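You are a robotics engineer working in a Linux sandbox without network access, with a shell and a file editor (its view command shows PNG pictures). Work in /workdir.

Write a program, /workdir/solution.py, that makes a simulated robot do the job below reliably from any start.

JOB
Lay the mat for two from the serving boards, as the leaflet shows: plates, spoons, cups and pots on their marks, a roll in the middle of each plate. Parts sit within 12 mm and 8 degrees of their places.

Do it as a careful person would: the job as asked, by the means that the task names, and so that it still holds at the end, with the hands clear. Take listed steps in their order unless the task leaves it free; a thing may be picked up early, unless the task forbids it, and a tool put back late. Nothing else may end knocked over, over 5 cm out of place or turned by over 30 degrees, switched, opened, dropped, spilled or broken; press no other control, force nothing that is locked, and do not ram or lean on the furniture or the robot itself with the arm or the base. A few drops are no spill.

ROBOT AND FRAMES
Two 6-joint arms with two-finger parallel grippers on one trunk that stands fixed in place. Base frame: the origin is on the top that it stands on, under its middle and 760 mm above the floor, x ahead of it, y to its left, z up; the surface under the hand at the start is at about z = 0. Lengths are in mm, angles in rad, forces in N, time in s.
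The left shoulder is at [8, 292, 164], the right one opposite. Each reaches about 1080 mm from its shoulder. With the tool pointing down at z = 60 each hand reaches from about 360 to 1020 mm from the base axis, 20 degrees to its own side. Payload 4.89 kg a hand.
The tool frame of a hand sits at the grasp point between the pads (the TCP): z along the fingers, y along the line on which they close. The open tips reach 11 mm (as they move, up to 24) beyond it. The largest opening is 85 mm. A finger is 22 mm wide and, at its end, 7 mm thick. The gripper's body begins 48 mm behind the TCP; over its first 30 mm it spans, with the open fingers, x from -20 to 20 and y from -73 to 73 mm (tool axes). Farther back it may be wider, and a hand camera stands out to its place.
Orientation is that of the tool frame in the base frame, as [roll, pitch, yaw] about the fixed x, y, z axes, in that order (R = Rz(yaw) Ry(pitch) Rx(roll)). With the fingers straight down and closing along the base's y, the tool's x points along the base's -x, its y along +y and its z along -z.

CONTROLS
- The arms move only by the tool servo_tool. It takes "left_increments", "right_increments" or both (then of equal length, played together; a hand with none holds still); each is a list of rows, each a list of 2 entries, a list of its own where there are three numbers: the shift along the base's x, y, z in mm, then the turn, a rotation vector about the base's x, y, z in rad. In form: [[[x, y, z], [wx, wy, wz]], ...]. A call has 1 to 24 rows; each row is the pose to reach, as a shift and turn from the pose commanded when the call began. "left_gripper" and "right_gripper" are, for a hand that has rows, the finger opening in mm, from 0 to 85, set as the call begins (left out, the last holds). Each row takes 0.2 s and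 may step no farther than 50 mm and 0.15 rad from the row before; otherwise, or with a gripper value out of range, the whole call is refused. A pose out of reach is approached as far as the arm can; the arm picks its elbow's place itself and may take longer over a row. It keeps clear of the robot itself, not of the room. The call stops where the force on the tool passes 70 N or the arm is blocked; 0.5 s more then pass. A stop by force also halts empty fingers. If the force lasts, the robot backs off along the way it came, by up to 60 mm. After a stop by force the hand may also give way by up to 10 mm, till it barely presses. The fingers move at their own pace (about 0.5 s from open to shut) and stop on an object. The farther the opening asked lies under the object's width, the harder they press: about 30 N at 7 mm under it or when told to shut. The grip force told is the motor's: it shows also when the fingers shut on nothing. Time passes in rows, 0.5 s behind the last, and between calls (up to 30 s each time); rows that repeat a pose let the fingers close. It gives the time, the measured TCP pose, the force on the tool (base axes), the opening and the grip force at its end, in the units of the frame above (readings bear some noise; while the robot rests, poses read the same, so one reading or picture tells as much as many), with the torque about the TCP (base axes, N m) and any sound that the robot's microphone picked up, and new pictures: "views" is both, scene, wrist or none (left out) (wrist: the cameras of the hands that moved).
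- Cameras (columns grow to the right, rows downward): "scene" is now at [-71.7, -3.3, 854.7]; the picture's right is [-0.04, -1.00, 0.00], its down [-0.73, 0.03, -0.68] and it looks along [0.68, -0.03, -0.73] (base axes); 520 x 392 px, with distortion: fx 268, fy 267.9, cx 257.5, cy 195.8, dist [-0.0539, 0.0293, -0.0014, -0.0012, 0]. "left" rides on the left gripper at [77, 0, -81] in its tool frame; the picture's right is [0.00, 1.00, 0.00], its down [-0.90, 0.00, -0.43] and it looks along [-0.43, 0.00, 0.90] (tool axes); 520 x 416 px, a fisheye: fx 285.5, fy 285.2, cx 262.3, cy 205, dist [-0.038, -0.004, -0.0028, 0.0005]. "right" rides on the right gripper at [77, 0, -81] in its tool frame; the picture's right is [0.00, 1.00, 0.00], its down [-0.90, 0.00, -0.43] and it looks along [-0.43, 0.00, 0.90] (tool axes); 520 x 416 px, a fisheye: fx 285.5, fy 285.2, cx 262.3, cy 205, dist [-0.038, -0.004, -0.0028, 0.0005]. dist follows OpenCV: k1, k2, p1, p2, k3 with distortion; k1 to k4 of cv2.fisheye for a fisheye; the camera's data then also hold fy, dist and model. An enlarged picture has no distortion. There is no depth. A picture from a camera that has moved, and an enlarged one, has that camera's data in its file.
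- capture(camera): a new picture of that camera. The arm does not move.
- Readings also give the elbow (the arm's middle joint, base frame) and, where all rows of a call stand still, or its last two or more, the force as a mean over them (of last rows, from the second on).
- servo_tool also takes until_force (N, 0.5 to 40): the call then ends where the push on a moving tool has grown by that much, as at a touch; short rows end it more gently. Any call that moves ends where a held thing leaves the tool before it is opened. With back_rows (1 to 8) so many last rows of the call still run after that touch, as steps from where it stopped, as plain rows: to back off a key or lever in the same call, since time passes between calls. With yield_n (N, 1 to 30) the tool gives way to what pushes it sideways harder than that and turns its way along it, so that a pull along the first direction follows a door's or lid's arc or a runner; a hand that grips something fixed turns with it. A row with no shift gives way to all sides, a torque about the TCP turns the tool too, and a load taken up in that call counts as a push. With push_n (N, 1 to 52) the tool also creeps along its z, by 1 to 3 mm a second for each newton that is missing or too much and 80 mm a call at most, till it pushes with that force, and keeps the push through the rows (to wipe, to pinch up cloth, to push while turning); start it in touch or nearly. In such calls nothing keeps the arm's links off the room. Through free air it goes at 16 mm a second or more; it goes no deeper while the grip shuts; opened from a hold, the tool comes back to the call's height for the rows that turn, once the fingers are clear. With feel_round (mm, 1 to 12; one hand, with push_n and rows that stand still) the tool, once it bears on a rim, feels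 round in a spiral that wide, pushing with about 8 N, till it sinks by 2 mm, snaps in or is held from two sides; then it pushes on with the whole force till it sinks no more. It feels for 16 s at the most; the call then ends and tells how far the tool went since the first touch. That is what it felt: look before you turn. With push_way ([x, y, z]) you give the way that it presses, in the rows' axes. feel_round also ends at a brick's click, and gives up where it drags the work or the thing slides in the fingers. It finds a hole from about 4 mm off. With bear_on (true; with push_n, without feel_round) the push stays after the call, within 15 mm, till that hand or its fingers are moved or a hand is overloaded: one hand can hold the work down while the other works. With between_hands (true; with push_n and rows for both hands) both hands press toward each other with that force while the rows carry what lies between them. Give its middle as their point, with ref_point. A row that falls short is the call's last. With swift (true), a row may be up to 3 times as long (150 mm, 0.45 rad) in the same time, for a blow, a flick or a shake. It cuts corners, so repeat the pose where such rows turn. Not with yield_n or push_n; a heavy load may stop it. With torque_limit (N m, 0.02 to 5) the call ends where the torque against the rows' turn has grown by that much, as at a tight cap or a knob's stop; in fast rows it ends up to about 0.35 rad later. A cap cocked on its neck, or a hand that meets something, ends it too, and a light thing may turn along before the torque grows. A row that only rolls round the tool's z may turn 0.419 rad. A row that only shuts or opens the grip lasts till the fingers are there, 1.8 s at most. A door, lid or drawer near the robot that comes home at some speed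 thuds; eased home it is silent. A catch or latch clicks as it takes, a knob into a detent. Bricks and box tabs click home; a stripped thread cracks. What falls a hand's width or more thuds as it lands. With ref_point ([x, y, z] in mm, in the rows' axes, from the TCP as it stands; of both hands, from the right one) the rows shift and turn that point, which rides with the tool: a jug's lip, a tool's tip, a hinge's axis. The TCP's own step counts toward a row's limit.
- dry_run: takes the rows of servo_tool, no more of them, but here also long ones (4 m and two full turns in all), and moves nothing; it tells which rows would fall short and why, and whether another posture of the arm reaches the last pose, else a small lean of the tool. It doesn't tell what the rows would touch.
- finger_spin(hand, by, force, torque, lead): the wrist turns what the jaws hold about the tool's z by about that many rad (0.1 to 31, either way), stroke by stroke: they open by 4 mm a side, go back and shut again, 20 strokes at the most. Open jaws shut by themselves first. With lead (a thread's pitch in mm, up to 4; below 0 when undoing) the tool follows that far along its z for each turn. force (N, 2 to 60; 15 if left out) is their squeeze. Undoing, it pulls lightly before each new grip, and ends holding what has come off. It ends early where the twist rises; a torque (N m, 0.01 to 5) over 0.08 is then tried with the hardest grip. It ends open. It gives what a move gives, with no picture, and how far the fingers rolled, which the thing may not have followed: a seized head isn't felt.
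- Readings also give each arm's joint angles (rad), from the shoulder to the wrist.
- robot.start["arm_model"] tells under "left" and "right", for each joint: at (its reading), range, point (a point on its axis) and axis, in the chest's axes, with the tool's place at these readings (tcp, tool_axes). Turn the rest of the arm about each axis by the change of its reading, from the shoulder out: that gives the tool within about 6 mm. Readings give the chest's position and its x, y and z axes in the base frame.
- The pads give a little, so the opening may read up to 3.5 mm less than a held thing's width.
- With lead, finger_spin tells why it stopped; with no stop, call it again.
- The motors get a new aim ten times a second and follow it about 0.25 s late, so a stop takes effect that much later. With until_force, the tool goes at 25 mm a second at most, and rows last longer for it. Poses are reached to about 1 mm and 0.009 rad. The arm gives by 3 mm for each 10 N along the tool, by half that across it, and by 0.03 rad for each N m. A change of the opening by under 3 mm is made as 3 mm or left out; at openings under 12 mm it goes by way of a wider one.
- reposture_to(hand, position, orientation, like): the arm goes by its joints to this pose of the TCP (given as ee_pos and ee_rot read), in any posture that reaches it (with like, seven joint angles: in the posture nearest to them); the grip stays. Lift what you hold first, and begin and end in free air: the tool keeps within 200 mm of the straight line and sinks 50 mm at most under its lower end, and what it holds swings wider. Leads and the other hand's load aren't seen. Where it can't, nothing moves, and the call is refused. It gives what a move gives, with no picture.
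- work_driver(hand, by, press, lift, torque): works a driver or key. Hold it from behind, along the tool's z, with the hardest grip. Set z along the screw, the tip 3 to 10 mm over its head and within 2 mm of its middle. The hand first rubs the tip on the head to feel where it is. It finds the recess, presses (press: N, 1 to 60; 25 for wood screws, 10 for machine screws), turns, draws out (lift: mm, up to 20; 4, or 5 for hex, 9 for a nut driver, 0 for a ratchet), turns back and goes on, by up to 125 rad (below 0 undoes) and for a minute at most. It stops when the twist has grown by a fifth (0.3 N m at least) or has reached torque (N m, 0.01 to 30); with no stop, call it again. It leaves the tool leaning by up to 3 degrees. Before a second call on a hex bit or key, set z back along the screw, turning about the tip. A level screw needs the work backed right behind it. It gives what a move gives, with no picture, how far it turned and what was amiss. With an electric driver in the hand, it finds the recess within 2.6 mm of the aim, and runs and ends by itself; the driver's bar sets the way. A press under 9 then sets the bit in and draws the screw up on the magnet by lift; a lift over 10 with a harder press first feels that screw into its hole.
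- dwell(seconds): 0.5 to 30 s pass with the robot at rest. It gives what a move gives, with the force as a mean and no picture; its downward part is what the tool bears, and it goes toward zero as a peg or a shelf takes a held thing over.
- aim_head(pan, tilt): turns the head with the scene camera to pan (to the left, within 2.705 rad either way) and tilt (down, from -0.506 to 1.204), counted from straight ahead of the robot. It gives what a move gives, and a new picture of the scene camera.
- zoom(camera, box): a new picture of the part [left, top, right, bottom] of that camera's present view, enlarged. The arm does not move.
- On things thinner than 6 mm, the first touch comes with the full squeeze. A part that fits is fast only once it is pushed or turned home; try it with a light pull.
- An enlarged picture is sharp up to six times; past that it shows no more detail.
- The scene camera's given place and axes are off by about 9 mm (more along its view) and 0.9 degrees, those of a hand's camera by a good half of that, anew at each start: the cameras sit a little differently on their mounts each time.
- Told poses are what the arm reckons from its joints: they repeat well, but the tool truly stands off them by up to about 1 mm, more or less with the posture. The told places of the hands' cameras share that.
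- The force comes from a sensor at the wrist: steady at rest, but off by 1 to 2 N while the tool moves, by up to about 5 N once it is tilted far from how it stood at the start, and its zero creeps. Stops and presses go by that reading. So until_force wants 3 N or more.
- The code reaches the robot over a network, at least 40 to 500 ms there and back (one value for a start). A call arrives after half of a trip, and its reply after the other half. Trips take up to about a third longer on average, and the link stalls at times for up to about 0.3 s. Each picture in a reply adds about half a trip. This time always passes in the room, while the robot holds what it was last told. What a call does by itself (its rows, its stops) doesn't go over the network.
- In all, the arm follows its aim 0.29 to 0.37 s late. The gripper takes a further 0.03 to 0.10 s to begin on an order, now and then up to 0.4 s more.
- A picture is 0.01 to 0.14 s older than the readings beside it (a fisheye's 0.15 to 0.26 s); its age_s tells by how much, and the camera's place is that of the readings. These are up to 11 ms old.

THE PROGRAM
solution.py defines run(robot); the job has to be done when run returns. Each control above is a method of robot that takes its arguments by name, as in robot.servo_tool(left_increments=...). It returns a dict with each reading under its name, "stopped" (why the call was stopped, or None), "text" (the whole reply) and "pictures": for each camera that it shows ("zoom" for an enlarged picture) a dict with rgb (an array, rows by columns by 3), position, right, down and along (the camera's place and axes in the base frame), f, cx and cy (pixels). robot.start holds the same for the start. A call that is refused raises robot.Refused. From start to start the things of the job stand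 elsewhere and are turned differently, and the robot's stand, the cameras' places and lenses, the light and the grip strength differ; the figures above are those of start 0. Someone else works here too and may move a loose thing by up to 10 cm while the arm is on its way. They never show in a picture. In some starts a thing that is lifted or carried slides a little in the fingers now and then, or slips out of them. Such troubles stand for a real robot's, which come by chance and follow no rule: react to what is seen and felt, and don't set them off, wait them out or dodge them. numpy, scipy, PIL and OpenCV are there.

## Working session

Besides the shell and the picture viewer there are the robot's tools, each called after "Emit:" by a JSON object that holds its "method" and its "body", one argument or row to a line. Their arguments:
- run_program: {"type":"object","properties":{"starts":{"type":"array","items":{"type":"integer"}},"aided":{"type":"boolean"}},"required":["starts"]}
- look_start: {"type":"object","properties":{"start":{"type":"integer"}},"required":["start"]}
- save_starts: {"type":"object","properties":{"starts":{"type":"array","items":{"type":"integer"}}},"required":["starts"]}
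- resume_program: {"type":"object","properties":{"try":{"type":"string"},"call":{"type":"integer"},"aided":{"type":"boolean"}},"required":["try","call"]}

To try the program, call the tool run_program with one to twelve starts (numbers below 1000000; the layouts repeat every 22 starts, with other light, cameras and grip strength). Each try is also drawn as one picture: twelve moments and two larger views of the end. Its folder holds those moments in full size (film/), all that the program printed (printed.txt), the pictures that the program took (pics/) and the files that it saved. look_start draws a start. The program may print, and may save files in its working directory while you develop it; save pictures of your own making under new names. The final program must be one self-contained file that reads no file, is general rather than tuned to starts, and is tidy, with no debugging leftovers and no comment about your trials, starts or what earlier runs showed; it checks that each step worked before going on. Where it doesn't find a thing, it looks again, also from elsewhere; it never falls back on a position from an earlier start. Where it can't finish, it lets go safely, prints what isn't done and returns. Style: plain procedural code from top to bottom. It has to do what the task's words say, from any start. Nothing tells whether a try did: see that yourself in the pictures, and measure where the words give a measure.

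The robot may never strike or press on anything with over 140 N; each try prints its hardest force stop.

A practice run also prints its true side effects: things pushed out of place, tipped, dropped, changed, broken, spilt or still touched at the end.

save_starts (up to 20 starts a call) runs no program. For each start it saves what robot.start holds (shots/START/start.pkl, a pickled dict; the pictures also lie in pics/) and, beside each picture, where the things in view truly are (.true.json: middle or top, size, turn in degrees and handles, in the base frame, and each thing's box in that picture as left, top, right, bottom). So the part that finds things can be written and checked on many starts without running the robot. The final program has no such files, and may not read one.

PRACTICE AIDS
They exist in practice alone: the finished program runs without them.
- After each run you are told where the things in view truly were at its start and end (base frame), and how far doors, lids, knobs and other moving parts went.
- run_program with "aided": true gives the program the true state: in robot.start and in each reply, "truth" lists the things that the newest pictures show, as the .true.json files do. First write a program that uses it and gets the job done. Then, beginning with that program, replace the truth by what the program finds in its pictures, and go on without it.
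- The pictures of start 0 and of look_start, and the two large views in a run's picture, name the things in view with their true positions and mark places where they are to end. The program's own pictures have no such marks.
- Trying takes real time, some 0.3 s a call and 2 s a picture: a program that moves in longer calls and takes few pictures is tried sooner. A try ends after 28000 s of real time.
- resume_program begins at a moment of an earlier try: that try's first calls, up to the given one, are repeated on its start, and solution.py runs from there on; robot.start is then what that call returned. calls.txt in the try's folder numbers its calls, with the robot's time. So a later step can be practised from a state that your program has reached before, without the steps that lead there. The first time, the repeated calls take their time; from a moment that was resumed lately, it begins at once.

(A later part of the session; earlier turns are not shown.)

Emit:
{"method": "run_program", "body": {
  "starts": [2,17,5,6,7,8,9,13],
  "aided": true
}}

```text
start 2: the program ran to its end; ended at 772 s after 335 calls; force stops 0; side effects: none; picture: runs/019_start2/film.png
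truly, at the start (base frame, mm): dinner plate middle [650.0, -559.0, 22.0], turned 89.0 degrees; table spoon middle [688.0, -343.0, 11.0], turned -4.0 degrees; steel cup middle [810.0, -650.0, 44.0], turned -2.0 degrees; bread roll middle [881.0, -511.0, 26.0], turned 97.0 degrees; salt pot middle [796.0, -398.0, 45.0], turned 110.0 degrees; dinner plate middle [690.0, 463.0, 22.0], turned 90.0 degrees; table spoon middle [722.0, 278.0, 14.0], turned 9.0 degrees; steel cup middle [886.0, 298.0, 44.0], turned 113.0 degrees; bread roll middle [870.0, 400.0, 28.0], turned -180.0 degrees; toothpick pot middle [852.0, 465.0, 45.0], turned -64.0 degrees; table laying leaflet middle [535.0, -40.0, 143.0], turned 90.0 degrees; printed table mat middle [760.0, -40.0, 2.0], turned 90.0 degrees; toothpick tube middle [263.0, -211.0, 11.0], turned -44.0 degrees; left serving board middle [701.0, -527.0, 4.0], turned 89.0 degrees; lid middle [249.0, -226.0, 11.0], turned -44.0 degrees; red cloth middle [408.0, -651.0, 13.0], its own corners [[357.0, -520.0, 3.0], [331.0, -669.0, 6.0], [351.0, -742.0, 23.0], [466.0, -549.0, 21.0]], 51% lying open
truly, at the end (base frame, mm): dinner plate middle [785.0, -224.0, 18.0], turned 89.0 degrees; table spoon middle [799.0, -75.0, 12.0], turned -180.0 degrees; steel cup middle [655.0, -75.0, 40.0], turned 48.0 degrees; bread roll middle [782.0, -223.0, 27.0], turned 92.0 degrees; salt pot middle [642.0, -317.0, 41.0], turned 119.0 degrees; dinner plate middle [784.0, 82.0, 18.0], turned 0.0 degrees; table spoon middle [801.0, 225.0, 12.0], turned 180.0 degrees; steel cup middle [654.0, 223.0, 40.0], turned 113.0 degrees; bread roll middle [786.0, 82.0, 27.0], turned 89.0 degrees; toothpick pot middle [643.0, 1.0, 41.0], turned -57.0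 degrees; left serving board middle [701.0, -527.0, 4.0], turned 89.0 degrees; right serving board middle [740.0, 430.0, 4.0], turned 90.0 degrees
the mat is laid

start 17: the program ran to its end; ended at 980 s after 359 calls; force stops 0; side effects: none; picture: runs/019_start17/film.png
truly, at the start (base frame, mm): dinner plate middle [675.0, -543.0, 22.0], turned 90.0 degrees; table spoon middle [667.0, -387.0, 16.0], turned -4.0 degrees; steel cup middle [879.0, -352.0, 43.0], turned -176.0 degrees; bread roll middle [855.0, -480.0, 28.0], turned 180.0 degrees; salt pot middle [892.0, -557.0, 45.0], turned -155.0 degrees; dinner plate middle [690.0, 463.0, 22.0], turned 90.0 degrees; table spoon middle [660.0, 267.0, 10.0], turned 1.0 degrees; steel cup middle [907.0, 323.0, 44.0], turned 152.0 degrees; bread roll middle [870.0, 400.0, 28.0], turned 180.0 degrees; toothpick pot middle [833.0, 632.0, 18.0], turned 3.0 degrees; table laying leaflet middle [535.0, -40.0, 143.0], turned 90.0 degrees; printed table mat middle [760.0, -40.0, 2.0], turned 90.0 degrees; left serving board middle [725.0, -510.0, 4.0], turned 90.0 degrees; red cloth middle [408.0, -651.0, 13.0], its own corners [[357.0, -520.0, 3.0], [330.0, -669.0, 6.0], [351.0, -742.0, 23.0], [466.0, -549.0, 21.0]], 51% lying open; right serving board middle [740.0, 430.0, 4.0], turned 90.0 degrees; toothpick tube middle [263.0, -211.0, 11.0], turned -44.0 degrees
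truly, at the end (base frame, mm): dinner plate middle [788.0, -226.0, 18.0], turned 104.0 degrees; table spoon middle [798.0, -77.0, 12.0], turned -180.0 degrees; steel cup middle [651.0, -77.0, 40.0], turned -113.0 degrees; bread roll middle [787.0, -225.0, 27.0], turned 91.0 degrees; salt pot middle [642.0, -318.0, 41.0], turned -132.0 degrees; dinner plate middle [789.0, 81.0, 18.0], turned 106.0 degrees; table spoon middle [798.0, 223.0, 12.0], turned 180.0 degrees; steel cup middle [652.0, 223.0, 40.0], turned 147.0 degrees; bread roll middle [785.0, 78.0, 27.0], turned 90.0 degrees; toothpick pot middle [641.0, -2.0, 41.0], turned 109.0 degrees; left serving board middle [725.0, -510.0, 4.0], turned 90.0 degrees; right serving board middle [740.0, 430.0, 4.0], turned 90.0 degrees; red cloth middle [408.0, -651.0, 13.0], its own corners [[357.0, -520.0, 3.0], [330.0, -669.0, 6.0], [351.0, -742.0, 23.0], [466.0, -549.0, 21.0]], 51% lying open
the mat is laid

start 5: the program ran to its end; ended at 937 s after 369 calls; force stops 0; side effects: none; picture: runs/019_start5/film.png
truly, at the start (base frame, mm): dinner plate middle [646.0, -544.0, 22.0], turned -87.0 degrees; table spoon middle [691.0, -337.0, 14.0], turned -41.0 degrees; steel cup middle [829.0, -376.0, 44.0], turned -138.0 degrees; bread roll middle [882.0, -514.0, 28.0], turned -70.0 degrees; salt pot middle [847.0, -606.0, 45.0], turned -81.0 degrees; dinner plate middle [669.0, 461.0, 22.0], turned 3.0 degrees; table spoon middle [720.0, 305.0, 16.0], turned 180.0 degrees; steel cup middle [894.0, 267.0, 43.0], turned 179.0 degrees; bread roll middle [894.0, 413.0, 28.0], turned 138.0 degrees; toothpick pot middle [862.0, 534.0, 45.0], turned -93.0 degrees; table laying leaflet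 middle [535.0, -40.0, 143.0], turned 90.0 degrees; left serving board middle [725.0, -510.0, 4.0], turned 90.0 degrees; toothpick tube middle [263.0, -211.0, 11.0], turned -44.0 degrees; printed table mat middle [760.0, -40.0, 2.0], turned 90.0 degrees; bag of snacks middle [296.0, -96.0, 32.0]; lid middle [249.0, -226.0, 11.0], turned -44.0 degrees
truly, at the end (base frame, mm): dinner plate middle [788.0, -226.0, 18.0], turned -74.0 degrees; table spoon middle [799.0, -77.0, 12.0], turned 180.0 degrees; steel cup middle [652.0, -77.0, 40.0], turned -107.0 degrees; bread roll middle [787.0, -226.0, 27.0], turned 90.0 degrees; salt pot middle [642.0, -318.0, 41.0], turned -55.0 degrees; dinner plate middle [786.0, 79.0, 18.0], turned -101.0 degrees; table spoon middle [799.0, 224.0, 12.0], turned -180.0 degrees; steel cup middle [653.0, 224.0, 40.0], turned 171.0 degrees; bread roll middle [786.0, 78.0, 27.0], turned 90.0 degrees; toothpick pot middle [643.0, -2.0, 41.0], turned -127.0 degrees; left serving board middle [725.0, -510.0, 4.0], turned 90.0 degrees; right serving board middle [740.0, 430.0, 4.0], turned 90.0 degrees; red cloth middle [408.0, -651.0, 13.0], its own corners [[357.0, -520.0, 3.0], [330.0, -669.0, 6.0], [351.0, -742.0, 23.0], [466.0, -549.0, 21.0]], 51% lying open
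the plate is not where it was seen; looking again
the mat is laid

start 6: the program did not end by itself; ended at 33 s after 20 calls; force stops 0; side effects: none; picture: runs/019_start6/film.png
truly, at the start (base frame, mm): dinner plate middle [675.0, -543.0, 22.0], turned 90.0 degrees; table spoon middle [705.0, -385.0, 16.0], turned 180.0 degrees; steel cup middle [877.0, -349.0, 43.0], turned -83.0 degrees; bread roll middle [855.0, -480.0, 28.0], turned 180.0 degrees; salt pot middle [892.0, -584.0, 45.0], turned 75.0 degrees; dinner plate middle [690.0, 463.0, 22.0], turned 90.0 degrees; table spoon middle [618.0, 274.0, 13.0], turned 14.0 degrees; steel cup middle [847.0, 272.0, 43.0], turned 77.0 degrees; bread roll middle [889.0, 369.0, 28.0], turned -140.0 degrees; toothpick pot middle [876.0, 555.0, 45.0], turned 65.0 degrees; table laying leaflet middle [535.0, -40.0, 143.0], turned 90.0 degrees; left serving board middle [725.0, -510.0, 4.0], turned 90.0 degrees; printed table mat middle [760.0, -40.0, 2.0], turned 90.0 degrees; bag of rolls middle [253.0, 80.0, 30.0]; bag of snacks middle [296.0, -96.0, 32.0]; pot holder middle [292.0, 287.0, 9.0]
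truly, at the end (base frame, mm): dinner plate middle [675.0, -543.0, 22.0], turned 90.0 degrees; table spoon middle [705.0, -385.0, 16.0], turned 180.0 degrees; steel cup middle [877.0, -349.0, 43.0], turned -83.0 degrees; bread roll middle [855.0, -480.0, 28.0], turned 180.0 degrees; salt pot middle [892.0, -584.0, 45.0], turned 75.0 degrees; dinner plate middle [690.0, 463.0, 22.0], turned 90.0 degrees; table spoon middle [618.0, 274.0, 13.0], turned 14.0 degrees; steel cup middle [847.0, 272.0, 43.0], turned 77.0 degrees; bread roll middle [889.0, 369.0, 28.0], turned -140.0 degrees; toothpick pot middle [876.0, 555.0, 45.0], turned 65.0 degrees; table laying leaflet middle [535.0, -40.0, 143.0], turned 90.0 degrees; left serving board middle [725.0, -510.0, 4.0], turned 90.0 degrees; printed table mat middle [760.0, -40.0, 2.0], turned 90.0 degrees

start 7: the program ran to its end; ended at 1117 s after 470 calls; force stops 0; side effects: none; picture: runs/019_start7/film.png
truly, at the start (base frame, mm): dinner plate middle [675.0, -543.0, 22.0], turned 90.0 degrees; table spoon middle [724.0, -324.0, 14.0], turned -68.0 degrees; steel cup middle [883.0, -368.0, 44.0], turned -157.0 degrees; bread roll middle [855.0, -480.0, 28.0], turned 180.0 degrees; salt pot middle [850.0, -546.0, 45.0], turned 175.0 degrees; dinner plate middle [690.0, 463.0, 22.0], turned 90.0 degrees; table spoon middle [720.0, 305.0, 16.0], turned 180.0 degrees; steel cup middle [906.0, 308.0, 44.0], turned -113.0 degrees; bread roll middle [919.0, 434.0, 27.0], turned 13.0 degrees; toothpick pot middle [860.0, 515.0, 45.0], turned 53.0 degrees; table laying leaflet middle [535.0, -40.0, 143.0], turned 90.0 degrees; printed table mat middle [760.0, -40.0, 2.0], turned 90.0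 degrees; left serving board middle [725.0, -510.0, 4.0], turned 90.0 degrees; right serving board middle [740.0, 430.0, 4.0], turned 90.0 degrees
truly, at the end (base frame, mm): dinner plate middle [786.0, -225.0, 18.0], turned 107.0 degrees; table spoon middle [799.0, -77.0, 12.0], turned -180.0 degrees; steel cup middle [651.0, -77.0, 40.0], turned -127.0 degrees; bread roll middle [784.0, -225.0, 27.0], turned 90.0 degrees; salt pot middle [642.0, -317.0, 41.0], turned -166.0 degrees; dinner plate middle [784.0, 80.0, 18.0], turned -29.0 degrees; table spoon middle [799.0, 223.0, 12.0], turned 179.0 degrees; steel cup middle [651.0, 221.0, 40.0], turned -125.0 degrees; bread roll middle [785.0, 78.0, 27.0], turned 90.0 degrees; toothpick pot middle [641.0, -2.0, 41.0], turned 33.0 degrees; left serving board middle [725.0, -510.0, 4.0], turned 90.0 degrees; right serving board middle [740.0, 430.0, 4.0], turned 90.0 degrees; red cloth middle [408.0, -651.0, 13.0], its own corners [[357.0, -520.0, 3.0], [330.0, -669.0, 6.0], [351.0, -742.0, 23.0], [466.0, -549.0, 21.0]], 51% lying open
the plate is not where it was seen; looking again
the plate slipped out; looking again
the right hand was held up on its way (stopped in row 2 (right hand): the held thing left the tool; the commanded pose is now the measured one); looking again
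the mat is laid

start 8: the program ran to its end; ended at 927 s after 416 calls; force stops 0; side effects: none; picture: runs/019_start8/film.png
truly, at the start (base frame, mm): dinner plate middle [675.0, -643.0, 22.0], turned 90.0 degrees; table spoon middle [705.0, -485.0, 16.0], turned 180.0 degrees; steel cup middle [853.0, -478.0, 44.0], turned -171.0 degrees; bread roll middle [850.0, -731.0, 28.0], turned 89.0 degrees; salt pot middle [887.0, -653.0, 45.0], turned -98.0 degrees; dinner plate middle [690.0, 363.0, 22.0], turned 90.0 degrees; table spoon middle [705.0, 196.0, 16.0], turned -5.0 degrees; steel cup middle [893.0, 201.0, 44.0], turned -180.0 degrees; bread roll middle [866.0, 347.0, 28.0], turned -16.0 degrees; toothpick pot middle [858.0, 472.0, 45.0], turned -11.0 degrees; table laying leaflet middle [535.0, -140.0, 143.0], turned 90.0 degrees; toothpick tube middle [263.0, -311.0, 11.0], turned -44.0 degrees; lid middle [249.0, -326.0, 11.0], turned -44.0 degrees; bag of snacks middle [296.0, -196.0, 32.0]; printed table mat middle [760.0, -140.0, 2.0], turned 90.0 degrees; bag of rolls middle [253.0, -20.0, 30.0]
truly, at the end (base frame, mm): dinner plate middle [783.0, -323.0, 18.0], turned 76.0 degrees; table spoon middle [798.0, -177.0, 12.0], turned 180.0 degrees; steel cup middle [652.0, -177.0, 40.0], turned -144.0 degrees; bread roll middle [784.0, -323.0, 27.0], turned 89.0 degrees; salt pot middle [641.0, -416.0, 41.0], turned -87.0 degrees; dinner plate middle [785.0, -19.0, 18.0], turned -10.0 degrees; table spoon middle [796.0, 123.0, 12.0], turned 180.0 degrees; steel cup middle [653.0, 123.0, 40.0], turned 176.0 degrees; bread roll middle [784.0, -19.0, 27.0], turned 90.0 degrees; toothpick pot middle [641.0, -101.0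, 41.0], turned -56.0 degrees; orange flask middle [600.0, 555.0, 124.0], turned -90.0 degrees; left serving board middle [725.0, -610.0, 4.0], turned 90.0 degrees; right serving board middle [740.0, 330.0, 4.0], turned 90.0 degrees; red cloth middle [408.0, -751.0, 13.0], its own corners [[357.0, -620.0, 3.0], [331.0, -769.0, 6.0], [351.0, -842.0, 23.0], [466.0, -649.0, 21.0]], 51% lying open
the plate slipped out; looking again
the plate slipped out; looking again
the plate slipped out; looking again
the mat is laid

start 9: the program ran to its end; ended at 953 s after 424 calls; force stops 0; side effects: none; picture: runs/019_start9/film.png
truly, at the start (base frame, mm): dinner plate middle [650.0, -627.0, 22.0], turned -175.0 degrees; table spoon middle [704.0, -354.0, 14.0], turned -7.0 degrees; steel cup middle [884.0, -366.0, 44.0], turned 127.0 degrees; bread roll middle [866.0, -481.0, 28.0], turned 2.0 degrees; salt pot middle [886.0, -604.0, 45.0], turned 113.0 degrees; dinner plate middle [690.0, 463.0, 22.0], turned 90.0 degrees; table spoon middle [718.0, 276.0, 13.0], turned -17.0 degrees; steel cup middle [880.0, 293.0, 44.0], turned 178.0 degrees; bread roll middle [920.0, 400.0, 26.0], turned -86.0 degrees; toothpick pot middle [870.0, 480.0, 45.0], turned 90.0 degrees; table laying leaflet middle [535.0, -40.0, 143.0], turned 90.0 degrees; left serving board middle [725.0, -510.0, 4.0], turned 90.0 degrees; red cloth middle [408.0, -651.0, 13.0], its own corners [[357.0, -520.0, 3.0], [330.0, -669.0, 6.0], [351.0, -742.0, 23.0], [466.0, -549.0, 21.0]], 51% lying open; printed table mat middle [760.0, -40.0, 2.0], turned 90.0 degrees; bag of rolls middle [253.0, 80.0, 30.0]; bag of snacks middle [296.0, -96.0, 32.0]
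truly, at the end (base frame, mm): dinner plate middle [787.0, -224.0, 18.0], turned -145.0 degrees; table spoon middle [799.0, -77.0, 12.0], turned 180.0 degrees; steel cup middle [652.0, -78.0, 40.0], turned 157.0 degrees; bread roll middle [784.0, -222.0, 27.0], turned 90.0 degrees; salt pot middle [642.0, -316.0, 41.0], turned 125.0 degrees; dinner plate middle [785.0, 82.0, 18.0], turned 150.0 degrees; table spoon middle [797.0, 225.0, 12.0], turned 179.0 degrees; steel cup middle [652.0, 224.0, 40.0], turned 166.0 degrees; bread roll middle [784.0, 81.0, 27.0], turned 90.0 degrees; toothpick pot middle [641.0, -1.0, 41.0], turned 53.0 degrees; left serving board middle [725.0, -510.0, 4.0], turned 90.0 degrees; right serving board middle [740.0, 430.0, 4.0], turned 90.0 degrees; red cloth middle [408.0, -651.0, 13.0], its own corners [[357.0, -520.0, 3.0], [330.0, -669.0, 6.0], [351.0, -742.0, 23.0], [466.0, -549.0, 21.0]], 51% lying open
the cup is not where it was seen; looking again
the toothpick pot is not where it was seen; looking again
the mat is laid

start 13: the program ran to its end; ended at 1209 s after 539 calls; force stops 0; side effects: none; picture: runs/019_start13/film.png
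truly, at the start (base frame, mm): dinner plate middle [675.0, -543.0, 22.0], turned 90.0 degrees; table spoon middle [644.0, -335.0, 13.0], turned -41.0 degrees; steel cup middle [877.0, -366.0, 44.0], turned 23.0 degrees; bread roll middle [855.0, -480.0, 28.0], turned -180.0 degrees; salt pot middle [773.0, -374.0, 45.0], turned -20.0 degrees; dinner plate middle [690.0, 463.0, 22.0], turned 90.0 degrees; table spoon middle [676.0, 276.0, 13.0], turned -162.0 degrees; steel cup middle [899.0, 282.0, 44.0], turned 145.0 degrees; bread roll middle [869.0, 422.0, 28.0], turned -177.0 degrees; toothpick pot middle [891.0, 558.0, 45.0], turned -169.0 degrees; table laying leaflet middle [535.0, -40.0, 143.0], turned 90.0 degrees; printed table mat middle [760.0, -40.0, 2.0], turned 90.0 degrees; left serving board middle [725.0, -510.0, 4.0], turned 90.0 degrees; right serving board middle [740.0, 430.0, 4.0], turned 90.0 degrees; red cloth middle [408.0, -651.0, 13.0], its own corners [[357.0, -520.0, 3.0], [331.0, -669.0, 6.0], [351.0, -742.0, 23.0], [466.0, -549.0, 21.0]], 51% lying open; bag of rolls middle [253.0, 80.0, 30.0]
truly, at the end (base frame, mm): dinner plate middle [785.0, -223.0, 18.0], turned 106.0 degrees; table spoon middle [797.0, -75.0, 12.0], turned 180.0 degrees; steel cup middle [651.0, -77.0, 40.0], turned 55.0 degrees; bread roll middle [785.0, -223.0, 27.0], turned 89.0 degrees; salt pot middle [641.0, -316.0, 41.0], turned -20.0 degrees; dinner plate middle [787.0, 81.0, 18.0], turned 120.0 degrees; table spoon middle [798.0, 224.0, 12.0], turned -180.0 degrees; steel cup middle [649.0, 224.0, 40.0], turned 134.0 degrees; bread roll middle [805.0, 425.0, 34.0], turned 138.0 degrees; toothpick pot middle [642.0, -1.0, 41.0], turned -176.0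 degrees; left serving board middle [725.0, -510.0, 4.0], turned 90.0 degrees; right serving board middle [740.0, 430.0, 4.0], turned 90.0 degrees; red cloth middle [408.0, -651.0, 13.0], its own corners [[357.0, -520.0, 3.0], [331.0, -669.0, 6.0], [351.0, -742.0, 23.0], [466.0, -549.0, 21.0]], 51% lying open
something is in the way of the cup; looking again
the left hand was held up on its way (stopped in row 3 (left hand): the held thing left the tool; the commanded pose is now the measured one); looking again
the fingers missed the roll; looking again
the roll is not where it was seen; looking again
not done: roll (left)
```

```bash
cd /workdir; cat runs/019_start6/printed.txt | tail; cat runs/019_start6/log.txt; tail -3 runs/019_start6/calls.txt; cat > dev/lg.sh <<'E'
#!/bin/bash
# usage: lg.sh run from to
awk -v a=${2:-0} -v b=${3:-99999} '{n=substr($1,2)+0; if(n>=a&&n<=b) print}' runs/$1/log.txt | grep -v "  print " | sed 's/stopped in row/row/; s/the force on the tool changed.*/touch/; s/ (\(left\|right\) hand)//; s/|  \[\]//; s/     */  /g' | cut -c1-${4:-165}
E
chmod +x dev/lg.sh; grep -n "TROUBLE\|MOVE" runs/019_start13/log.txt | cut -c1-120
```

```text
[20]   print [760.4 -39.2   4.   -0.9] [-1.3  2.7  3.7  4.7  0.7  7.4] 0.86
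[20]   print [760.4 -39.2   4.   -0.9] [] 0.86
18 30.8 s zoom
19 33.1 s servo_tool
20 33.1 s zoom
18:[38] MOVE ('right', 'plate') cost 139 [ 674.9 -541.8   21.5] -> [ 785.5 -220.8   17.5] tool [ 597.9 -618.9   39.3] [ 
34:[63] MOVE ('left', 'plate') cost 53 [688.4 464.3  21.5] -> [785.4  79.3  17.5] tool [742.9 558.7  39.3] [-3.8 -6.6 -6
49:[88] MOVE ('right', 'spoon') cost 79 [ 642.7 -333.4   11.6] -> [798.5 -75.1  12.5] tool [ 642.7 -333.4   35.2] [  0. 
63:[113] MOVE ('left', 'spoon') cost 54 [676.  278.1  12.9] -> [798.3 225.5  12.5] tool [676.  278.1  35.2] [  0.   0. -
77:[137] MOVE ('right', 'cup') cost 31 [ 876.5 -366.3   43.2] -> [651.3 -75.3  40. ] tool [ 876.5 -366.3   59.2] [-1.8  
89:[154] TROUBLE something is in the way of the cup
97:[182] MOVE ('right', 'cup') cost 32 [ 872.5 -368.4   43. ] -> [651.3 -75.3  40. ] tool [ 872.5 -368.4   59. ] [-1.8  
111:[208] MOVE ('left', 'cup') cost 26 [901.3 283.1  44.7] -> [651.1 225.3  40. ] tool [901.3 283.1  60.7] [  0.   0. -1
125:[234] MOVE ('left', 'toothpick pot') cost 51 [889.5 559.7  43.8] -> [641.2   0.9  41. ] tool [889.5 559.7  59.8] [-1
139:[259] MOVE ('right', 'salt pot') cost 28 [ 772.3 -373.3   46.1] -> [ 641.4 -316.2   41. ] tool [ 772.3 -373.3   62.1
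153:[283] MOVE ('right', 'roll') cost 47 [ 854.4 -479.3   29.6] -> [ 784.7 -221.8   26.5] tool [ 854.4 -479.3   36.6] [ 
170:[310] MOVE ('left', 'roll') cost 45 [867.7 423.4  27.9] -> [785.9  81.   26.5] tool [867.7 423.4  34.9] [  0.   0. -
181:[322] TROUBLE the left hand was held up on its way (stopped in row 3 (left hand): the held thing left the tool; the 
189:[350] MOVE ('left', 'roll') cost 45 [868.  424.3  27.6] -> [785.9  81.1  26.5] tool [868.  424.3  34.6] [  0.   0. -
206:[377] MOVE ('left', 'roll') cost 45 [868.7 451.7  37.8] -> [785.8  81.1  26.5] tool [868.7 451.7  44.8] [  0.   0. -
223:[404] MOVE ('left', 'roll') cost 45 [869.3 450.   31.4] -> [785.8  81.   26.5] tool [869.3 450.   38.4] [  0.   0. -
240:[431] MOVE ('left', 'roll') cost 45 [869.5 449.8  31.2] -> [785.8  81.   26.5] tool [869.5 449.8  38.2] [  0.   0. -
249:[441] TROUBLE the fingers missed the roll
257:[469] MOVE ('left', 'roll') cost 58 [868.8 452.6  33.6] -> [785.8  81.   26.5] tool [868.8 452.6  40.6] [ 2.8  1.  -
260:[473] TROUBLE the roll is not where it was seen
268:[501] MOVE ('left', 'roll') cost 59 [868.8 454.7  34.2] -> [810.  497.2  28. ] tool [868.9 460.7  34.2] [-0.1 -4.2 -
```

```bash
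cd /workdir && dev/lg.sh 019_start13 137 160; dev/lg.sh 019_start13 310 540
```

```text
[137]   locate left 5.1s clock 362.8 board [740.  431.2   8.  0. ] flask 1980
[137]  plate  [786.5  82.8  17.5] yaw -90.0 tilt 0 sc 0.60 ON err [-0.5  1.8 -0.5] yaw 0.0 tilt 0
[137]  spoon  [798.  226.2  11.1] yaw -179.7 tilt 0 sc 0.43 ON err [-0.   2.2 -0.9] yaw 0.3 tilt 0
[137]  cup  [901.3 283.1  44.7] yaw 10.3 tilt 0 sc 0.23  err [2.3 1.1 0.7] yaw 0.0 tilt 0
[137]  toothpick pot [889.4 560.   43.9] yaw -2.4 tilt 0 sc 0.44  err [-1.6  2.  -1.1] yaw 0.0 tilt 0
[137]  roll  [867.6 423.4  28.6] yaw -177.6 tilt 0 sc 0.49  err [-1.4  1.4  0.6] yaw -0.6 tilt 0
[137] MOVE ('right', 'cup') cost 31 [ 876.5 -366.3   43.2] -> [651.3 -75.3  40. ] tool [ 876.5 -366.3   59.2] [-1.8  1.7 -9.7] [651.3 -75.3  56. ] [-2.4  0.6 -9.7] l
[139]  servo r 6 uf 3.5 pos [ 876.5 -366.   104.2] F [ 0.2 -0.6 -0.1] w 74.3 ff 0.0 
[140]  close look True [-0.6  1.9 -0.3] 0.22
[141]  servo r 13 uf 3.5 pos [ 876.5 -366.  59.2] F [ 1.  -0.3  0.1] w 74.3 ff 0.0 
[142]  servo r 4 uf None pos [ 876.5 -365.9   59.2] F [ 0.8 -0.4 -0.2] w 55.3 ff 21.0 
[145]  servo r 14 uf 3.5 pos [650.9 -75.6  80.8] F [ 0.7 -1.  -0.8] w 55.6 ff 22.9 | row 11: touch
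[146]  servo r 5 uf 3.5 pos [651.  -75.5  80.6] F [ 0.9 -0.9 -0.1] w 55.6 ff 22.5 | row 2: touch
[149]  servo r 13 uf 3.5 pos [ 876.4 -366.5   84.3] F [ 0.8 -1.   0.6] w 55.6 ff 22.4 | row 10: touch
[150]  servo r 6 uf 3.5 pos [ 876.4 -366.4   84.2] F [ 0.9 -0.7  0.6] w 55.6 ff 23.1 | row 2: touch
[151]  servo r 6 uf 3.5 pos [ 876.5 -366.5   84.2] F [ 1.  -0.9  0.5] w 55.6 ff 22.9 | row 2: touch
[152]  servo r 6 uf 3.5 pos [ 876.6 -366.5   84. ] F [ 0.7 -0.7  0.3] w 55.6 ff 22.7 | row 2: touch
[153]  servo r 4 uf None pos [ 876.5 -366.4   83.9] F [ 0.6 -0.8  0. ] w 66.4 ff 0.1 
[154] TROUBLE something is in the way of the cup
[310]   locate right 2.6s clock 747.4 board [ 723.9 -510.8  8.  0. ] flask 0
[310]  plate  [ 783.9 -222.8   17.5] yaw 60.0 tilt 0 sc 0.53 ON err [-1.1  0.2 -0.5] yaw 0.0 tilt 0
[310]  spoon  [797.1 -73.8   9. ] yaw 179.4 tilt 0 sc 0.46 ON err [ 0.1  1.2 -3. ] yaw -0.6 tilt 0
[310]  cup  [651.2 -78.8  37.5] yaw 170.8 tilt 6 sc 0.45 ON err [ 0.2 -1.8 -2.5] yaw 0.0 tilt 0
[310]  salt pot  [ 640.7 -314.9   41.4] yaw -3.4 tilt 0 sc 0.37 ON err [-0.3  1.1  0.4] yaw 0.0 tilt 0
[310]  roll  [ 784.  -223.2   27.7] yaw 87.8 tilt 0 sc 0.57 ON err [-1.  -0.2  0.7] yaw -1.2 tilt 0
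[310] MOVE ('left', 'roll') cost 45 [867.7 423.4  27.9] -> [785.9  81.   26.5] tool [867.7 423.4  34.9] [  0.   0. -10.] [785.9  81.   33.5] [  0.   0. -10.] lift 70
[312]  servo l 10 uf 3.5 pos [868.2 423.4  80.3] F [ 0.8 -0.1  0.2] w 72.4 ff 0.2 
[313]  close look True [ 0.8 -0.1  0.1] 0.39
[314]  servo l 13 uf 3.5 pos [867.5 423.2  34.8] F [ 0.4 -0.4 -0.1] w 72.4 ff 0.0 
[315]  servo l 4 uf None pos [867.5 423.2  34.8] F [ 0.4 -0.5 -0.4] w 60.5 ff 0.0 
[316]  servo l 4 uf None pos [867.5 423.2  34.8] F [ 0.5 -0.4 -0.3] w 56.3 ff 0.0 
[317]  servo l 4 uf None pos [867.5 423.2  34.8] F [ 0.4 -0.2 -0.1] w 53.6 ff 0.0 | row 4: the held thing left the tool; the comman []
[318]  servo l 4 uf None pos [867.5 423.3  34.4] F [ 0.7 -0.3 -0.1] w 50.0 ff 0.7 | row 4: the held thing left the tool; the comman []
[319]  servo l 9 uf None pos [867.4 423.5  53.1] F [ 0.2 -0.5 -0.9] w 49.1 ff 2.4 | row 3: the held thing left the tool; the comman []
[320]  servo l 4 uf 3.5 pos [867.7 423.5  42.4] F [ 1.  -0.3 -0.7] w 49.1 ff 1.6 | row 4: touch
[321]  servo l 4 uf None pos [867.7 423.5  42.5] F [ 1.  -0.1 -0.5] w 62.8 ff 0.0 
[322] TROUBLE the left hand was held up on its way (row 3: the held thing left the tool; the commanded pose is now the measured one)
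[350]   locate left 4.4s clock 818.5 board [740.  431.2   8.  0. ] flask 1980
[350]  plate  [786.4  82.8  17.5] yaw -90.0 tilt 0 sc 0.60 ON err [-0.6  1.8 -0.5] yaw 0.0 tilt 0
[350]  spoon  [797.7 225.6  11.8] yaw -179.4 tilt 0 sc 0.44 ON err [-0.3  1.6 -0.2] yaw 0.6 tilt 0
[350]  cup  [646.8 224.6  37.9] yaw -167.2 tilt 0 sc 0.39 ON err [-2.2  0.6 -2.1] yaw 0.0 tilt 0
[350]  toothpick pot [641.9  -0.8  43.5] yaw -0.9 tilt 0 sc 0.41 ON err [-0.1  0.2  2.5] yaw 0.0 tilt 0
[350]  roll  [868.  424.3  27.6] yaw -176.8 tilt 0 sc 0.49  err [-1.   1.3 -0.4] yaw 0.2 tilt 0
[350] MOVE ('left', 'roll') cost 45 [868.  424.3  27.6] -> [785.9  81.1  26.5] tool [868.  424.3  34.6] [  0.   0. -10.] [785.9  81.1  33.5] [  0.   0. -10.] lift 70
[352]  servo l 11 uf 3.5 pos [868.3 425.   79.9] F [ 0.8 -0.4  0.1] w 72.4 ff 0.1 
[353]  close look True [ 0.9 -0.1  0.6] 0.40
[354]  servo l 13 uf 3.5 pos [867.7 424.2  34.6] F [ 0.6 -0.3 -0.3] w 72.4 ff 0.1 
[355]  servo l 4 uf None pos [867.6 424.2  34.6] F [ 0.2 -0.3 -0.2] w 60.5 ff 0.0 
[356]  servo l 4 uf None pos [867.7 424.2  34.6] F [ 0.3  0.  -0.3] w 56.3 ff 0.1 
[357]  servo l 4 uf None pos [867.6 424.2  34.4] F [ 0.7 -0.1 -0.1] w 52.7 ff 0.4 | row 4: the held thing left the tool; the comman []
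[358]  servo l 4 uf None pos [867.6 424.2  34.3] F [ 0.9 -0.1  0.2] w 49.7 ff 1.5 | row 4: the held thing left the tool; the comman []
[361]  servo l 12 uf 3.5 pos [785.8  82.   33. ] F [0.9 0.1 0.4] w 48.4 ff 0.0 
[362]  servo l 4 uf None pos [785.8  82.   33.1] F [0.7 0.1 0.2] w 62.5 ff 0.0 
[377]   locate left 3.3s clock 878.0 board [740.  431.2   8.  0. ] flask 1980
[377]  plate  [786.3  82.9  17.5] yaw -90.0 tilt 0 sc 0.60 ON err [-0.7  1.9 -0.5] yaw 0.0 tilt 0
[377]  spoon  [797.6 226.   11.6] yaw -179.8 tilt 0 sc 0.45 ON err [-0.4  2.  -0.4] yaw 0.2 tilt 0
[377]  cup  [646.4 225.8  37.6] yaw -171.6 tilt 0 sc 0.36 ON err [-2.6  1.8 -2.4] yaw 0.0 tilt 0
[377]  toothpick pot [641.9  -0.1  39.8] yaw -7.4 tilt 0 sc 0.34 ON err [-0.1  0.9 -1.2] yaw 0.0 tilt 0
[377]  roll  [868.7 451.7  37.8] yaw -175.8 tilt 0 sc 0.24  err [-0.3  2.7  3.8] yaw -3.8 tilt 63
[377] MOVE ('left', 'roll') cost 45 [868.7 451.7  37.8] -> [785.8  81.1  26.5] tool [868.7 451.7  44.8] [  0.   0. -10.] [785.8  81.1  33.5] [  0.   0. -10.] lift 70
[379]  servo l 9 uf 3.5 pos [868.6 451.8  89.5] F [ 0.7 -0.4  0. ] w 72.4 ff 0.0 
[380]  close look True [ 0.  -0.3  0.4] 0.15
[381]  servo l 13 uf 3.5 pos [868.6 451.6  45.3] F [ 0.6 -0.5  0. ] w 72.4 ff 0.1 
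[382]  servo l 4 uf None pos [868.6 451.6  45.3] F [ 0.5 -0.6 -0.4] w 60.5 ff 0.0 
[383]  servo l 4 uf None pos [868.6 451.6  45.3] F [ 0.4 -0.5 -0.1] w 56.3 ff 0.0 
[384]  servo l 4 uf None pos [868.6 451.6  45.3] F [ 0.7 -0.6 -0.1] w 52.4 ff 0.1 
[385]  servo l 4 uf None pos [868.6 451.6  45.3] F [ 0.5 -0.7 -0.2] w 48.4 ff 0.1 
[388]  servo l 14 uf 3.5 pos [785.7  81.2  34.2] F [ 0.7 -0.8 -0.3] w 48.4 ff 0.1 
[389]  servo l 4 uf None pos [785.7  81.2  34.2] F [ 0.4 -0.9 -0.3] w 62.5 ff 0.1 
[404]   locate left 3.2s clock 937.2 board [740.  431.2   8.  0. ] flask 1980
[404]  plate  [786.3  82.8  17.5] yaw -90.0 tilt 0 sc 0.60 ON err [-0.7  1.8 -0.5] yaw 0.0 tilt 0
[404]  spoon  [797.5 226.1  11.4] yaw -179.7 tilt 0 sc 0.45 ON err [-0.5  2.1 -0.6] yaw 0.3 tilt 0
[404]  cup  [646.4 226.   37.3] yaw -176.8 tilt 0 sc 0.38 ON err [-2.6  2.  -2.7] yaw 0.0 tilt 0
[404]  toothpick pot [641.9  -0.4  39.4] yaw -12.3 tilt 0 sc 0.35 ON err [-0.1  0.6 -1.6] yaw 0.0 tilt 0
[404]  roll  [869.3 450.   31.4] yaw -173.4 tilt 0 sc 0.24  err [ 0.3 -1.  -2.6] yaw -1.4 tilt 63
[404] MOVE ('left', 'roll') cost 45 [869.3 450.   31.4] -> [785.8  81.   26.5] tool [869.3 450.   38.4] [  0.   0. -10.] [785.8  81.   33.5] [  0.   0. -10.] lift 70
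[406]  servo l 10 uf 3.5 pos [868.9 450.3  83.5] F [ 0.8 -0.6 -0.3] w 72.4 ff 0.0 
[407]  close look True [ 2.1  2.8 -0.2] 0.14
[408]  servo l 13 uf 3.5 pos [869.3 449.8  38.4] F [ 0.5 -0.5 -0.4] w 72.4 ff 0.1 
[409]  servo l 4 uf None pos [869.3 449.8  38.4] F [ 0.5  0.  -0.4] w 60.5 ff 0.0 
[410]  servo l 4 uf None pos [869.3 449.8  38.4] F [ 0.6 -0.1 -0.2] w 56.0 ff 0.0 
[411]  servo l 4 uf None pos [869.3 449.8  38.3] F [ 0.7  0.  -0.3] w 52.0 ff 0.1 
[412]  servo l 4 uf None pos [869.3 449.8  38.3] F [ 0.5 -0.4 -0.4] w 48.4 ff 0.2 
[415]  servo l 13 uf 3.5 pos [785.7  81.   33.6] F [ 0.7 -0.3 -0.1] w 48.1 ff 0.2 
[416]  servo l 4 uf None pos [785.8  81.   33.5] F [ 0.8 -0.3  0. ] w 61.9 ff 0.1 
[431]   locate left 2.9s clock 996.4 board [740.  431.2   8.  0. ] flask 1980
[431]  plate  [786.2  82.8  17.5] yaw -90.0 tilt 0 sc 0.60 ON err [-0.8  1.8 -0.5] yaw 0.0 tilt 0
[431]  spoon  [797.6 226.   11.3] yaw -179.7 tilt 0 sc 0.45 ON err [-0.4  2.  -0.7] yaw 0.3 tilt 0
[431]  cup  [646.8 225.9  37.3] yaw 179.4 tilt 0 sc 0.40 ON err [-2.2  1.9 -2.7] yaw 0.0 tilt 0
[431]  toothpick pot [641.9  -0.4  39.4] yaw -13.6 tilt 0 sc 0.34 ON err [-0.1  0.6 -1.6] yaw 0.0 tilt 0
[431]  roll  [869.5 449.8  31.2] yaw -169.9 tilt 0 sc 0.22  err [ 0.5 -1.2 -2.8] yaw 3.1 tilt 63
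[431] MOVE ('left', 'roll') cost 45 [869.5 449.8  31.2] -> [785.8  81.   26.5] tool [869.5 449.8  38.2] [  0.   0. -10.] [785.8  81.   33.5] [  0.   0. -10.] lift 70
[433]  servo l 10 uf 3.5 pos [869.8 449.7  83.4] F [ 0.5 -0.4 -0.3] w 72.0 ff 0.0 
[434]  close look True [ 2.4  3.9 -0.1] 0.11
[435]  servo l 13 uf 3.5 pos [869.5 449.7  38. ] F [ 0.7 -0.2 -0.4] w 72.0 ff 0.1 
[436]  servo l 4 uf None pos [869.4 449.7  38. ] F [ 0.8 -0.1 -0.3] w 59.9 ff 0.0 
[437]  servo l 4 uf None pos [869.4 449.7  38. ] F [ 0.7  0.1 -0.3] w 56.0 ff 0.1 
[438]  servo l 4 uf None pos [869.4 449.7  37.9] F [ 0.7 -0.1 -0.5] w 52.0 ff 0.0 
[439]  servo l 4 uf None pos [869.4 449.7  37.9] F [ 0.6  0.1 -0.4] w 48.1 ff 0.0 
[440]  servo l 4 uf None pos [869.4 449.7  37.9] F [ 0.6  0.3 -0.4] w 61.9 ff 0.0 
[441] TROUBLE the fingers missed the roll
[469]   locate left 5.2s clock 1065.5 board [740.  431.2   8.  0. ] flask 1980
[469]  plate  [786.3  82.8  17.5] yaw -90.0 tilt 0 sc 0.59 ON err [-0.7  1.8 -0.5] yaw 0.0 tilt 0
[469]  spoon  [797.6 225.7  11.7] yaw -179.4 tilt 0 sc 0.44 ON err [-0.4  1.7 -0.3] yaw 0.6 tilt 0
[469]  cup  [646.7 225.9  37.8] yaw 178.6 tilt 0 sc 0.37 ON err [-2.3  1.9 -2.2] yaw 0.0 tilt 0
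[469]  toothpick pot [641.8  -1.   43.3] yaw -20.0 tilt 0 sc 0.42 ON err [-0.2  0.   2.3] yaw 0.0 tilt 0
[469]  roll  [868.8 452.6  33.6] yaw -160.4 tilt 0 sc 0.20  err [-0.2  1.6 -0.4] yaw 12.6 tilt 63
[469] MOVE ('left', 'roll') cost 58 [868.8 452.6  33.6] -> [785.8  81.   26.5] tool [868.8 452.6  40.6] [ 2.8  1.  -9.6] [785.8  81.   33.5] [ 0.  -3.  -9.6] lift 70
[471]  servo l 10 uf 3.5 pos [868.7 452.5  85.5] F [ 0.1  0.4 -0.2] w 72.0 ff 0.0 
[472]  close look False [-1.1  5.  -0.5] 0.06
[473] TROUBLE the roll is not where it was seen
[501]   locate left 4.8s clock 1124.3 board [740.  431.2   8.  0. ] flask 1980
[501]  plate  [786.4  82.9  17.5] yaw -90.0 tilt 0 sc 0.59 ON err [-0.6  1.9 -0.5] yaw 0.0 tilt 0
[501]  spoon  [797.8 225.7  11.7] yaw -179.4 tilt 0 sc 0.44 ON err [-0.2  1.7 -0.3] yaw 0.6 tilt 0
[501]  cup  [646.7 224.6  38.5] yaw 177.4 tilt 0 sc 0.39 ON err [-2.3  0.6 -1.5] yaw 0.0 tilt 0
[501]  toothpick pot [640.7  -2.6  43.4] yaw -20.7 tilt 0 sc 0.42 ON err [-1.3 -1.6  2.4] yaw 0.0 tilt 0
[501]  roll  [868.8 454.7  34.2] yaw 89.0 tilt 90 sc 0.26  err [-0.2  3.7  0.2] yaw -98.0 tilt 63
[501] MOVE ('left', 'roll') cost 59 [868.8 454.7  34.2] -> [810.  497.2  28. ] tool [868.9 460.7  34.2] [-0.1 -4.2 -9.1] [810.  497.2  34. ] [-3.5  8.4 -4.2] lift 45
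[503]  servo l 11 uf 3.5 pos [869.  460.6  79.3] F [ 0.8  0.7 -0.3] w 72.0 ff 0.1 
[504]  close look True [3.4 3.1 0. ] 0.17
[505]  servo l 13 uf 3.5 pos [868.9 460.7  34.1] F [ 1.   0.4 -0.6] w 72.0 ff 0.1 
[506]  servo l 4 uf None pos [869.1 460.4  34.1] F [ 0.9  0.5 -0.8] w 61.6 ff 8.5 | row 4: the held thing left the tool; the comman []
[509]  servo l 9 uf 3.5 pos [810.1 497.   38.6] F [-0.5 -1.3 -0.9] w 59.6 ff 3.8 | row 9: touch
[510]  servo l 4 uf None pos [810.1 497.1  38.6] F [-0.2 -1.1 -0.8] w 63.2 ff 1.6 
[525]   locate left 5.1s clock 1181.5 board [740.  431.2   8.  0. ] flask 1980
[525]  plate  [786.3  83.   17.5] yaw -90.0 tilt 0 sc 0.60 ON err [-0.7  2.  -0.5] yaw 0.0 tilt 0
[525]  spoon  [797.6 225.9  11.8] yaw -179.6 tilt 0 sc 0.43 ON err [-0.4  1.9 -0.2] yaw 0.4 tilt 0
[525]  cup  [646.4 226.1  37.4] yaw 173.5 tilt 0 sc 0.38 ON err [-2.6  2.1 -2.6] yaw 0.0 tilt 0
[525]  toothpick pot [642.1  -0.6  39.8] yaw -26.8 tilt 0 sc 0.36 ON err [ 0.1  0.4 -1.2] yaw 0.0 tilt 0
[525]  roll  [806.7 427.6  32.9] yaw 147.9 tilt 0 sc 0.24  err [ 1.7  2.6 -1.1] yaw 9.9 tilt 66
[539]   locate right 1.0s clock 1208.5 board [ 723.9 -510.8  8.  0. ] flask 0
[539]  plate  [ 783.9 -222.6   17.5] yaw 60.0 tilt 0 sc 0.53 ON err [-1.1  0.4 -0.5] yaw 0.0 tilt 0
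[539]  spoon  [797.1 -73.9   9.8] yaw 179.4 tilt 0 sc 0.47 ON err [ 0.1  1.1 -2.2] yaw -0.6 tilt 0
[539]  cup  [651.1 -78.9  38. ] yaw 174.3 tilt 6 sc 0.45 ON err [ 0.1 -1.9 -2. ] yaw 0.0 tilt 0
[539]  salt pot  [ 640.7 -314.9   41.5] yaw -2.1 tilt 0 sc 0.38 ON err [-0.3  1.1  0.5] yaw 0.0 tilt 0
[539]  roll  [ 784.  -223.  27.9] yaw 87.7 tilt 0 sc 0.56 ON err [-1.  -0.   0.9] yaw -1.3 tilt 0
```

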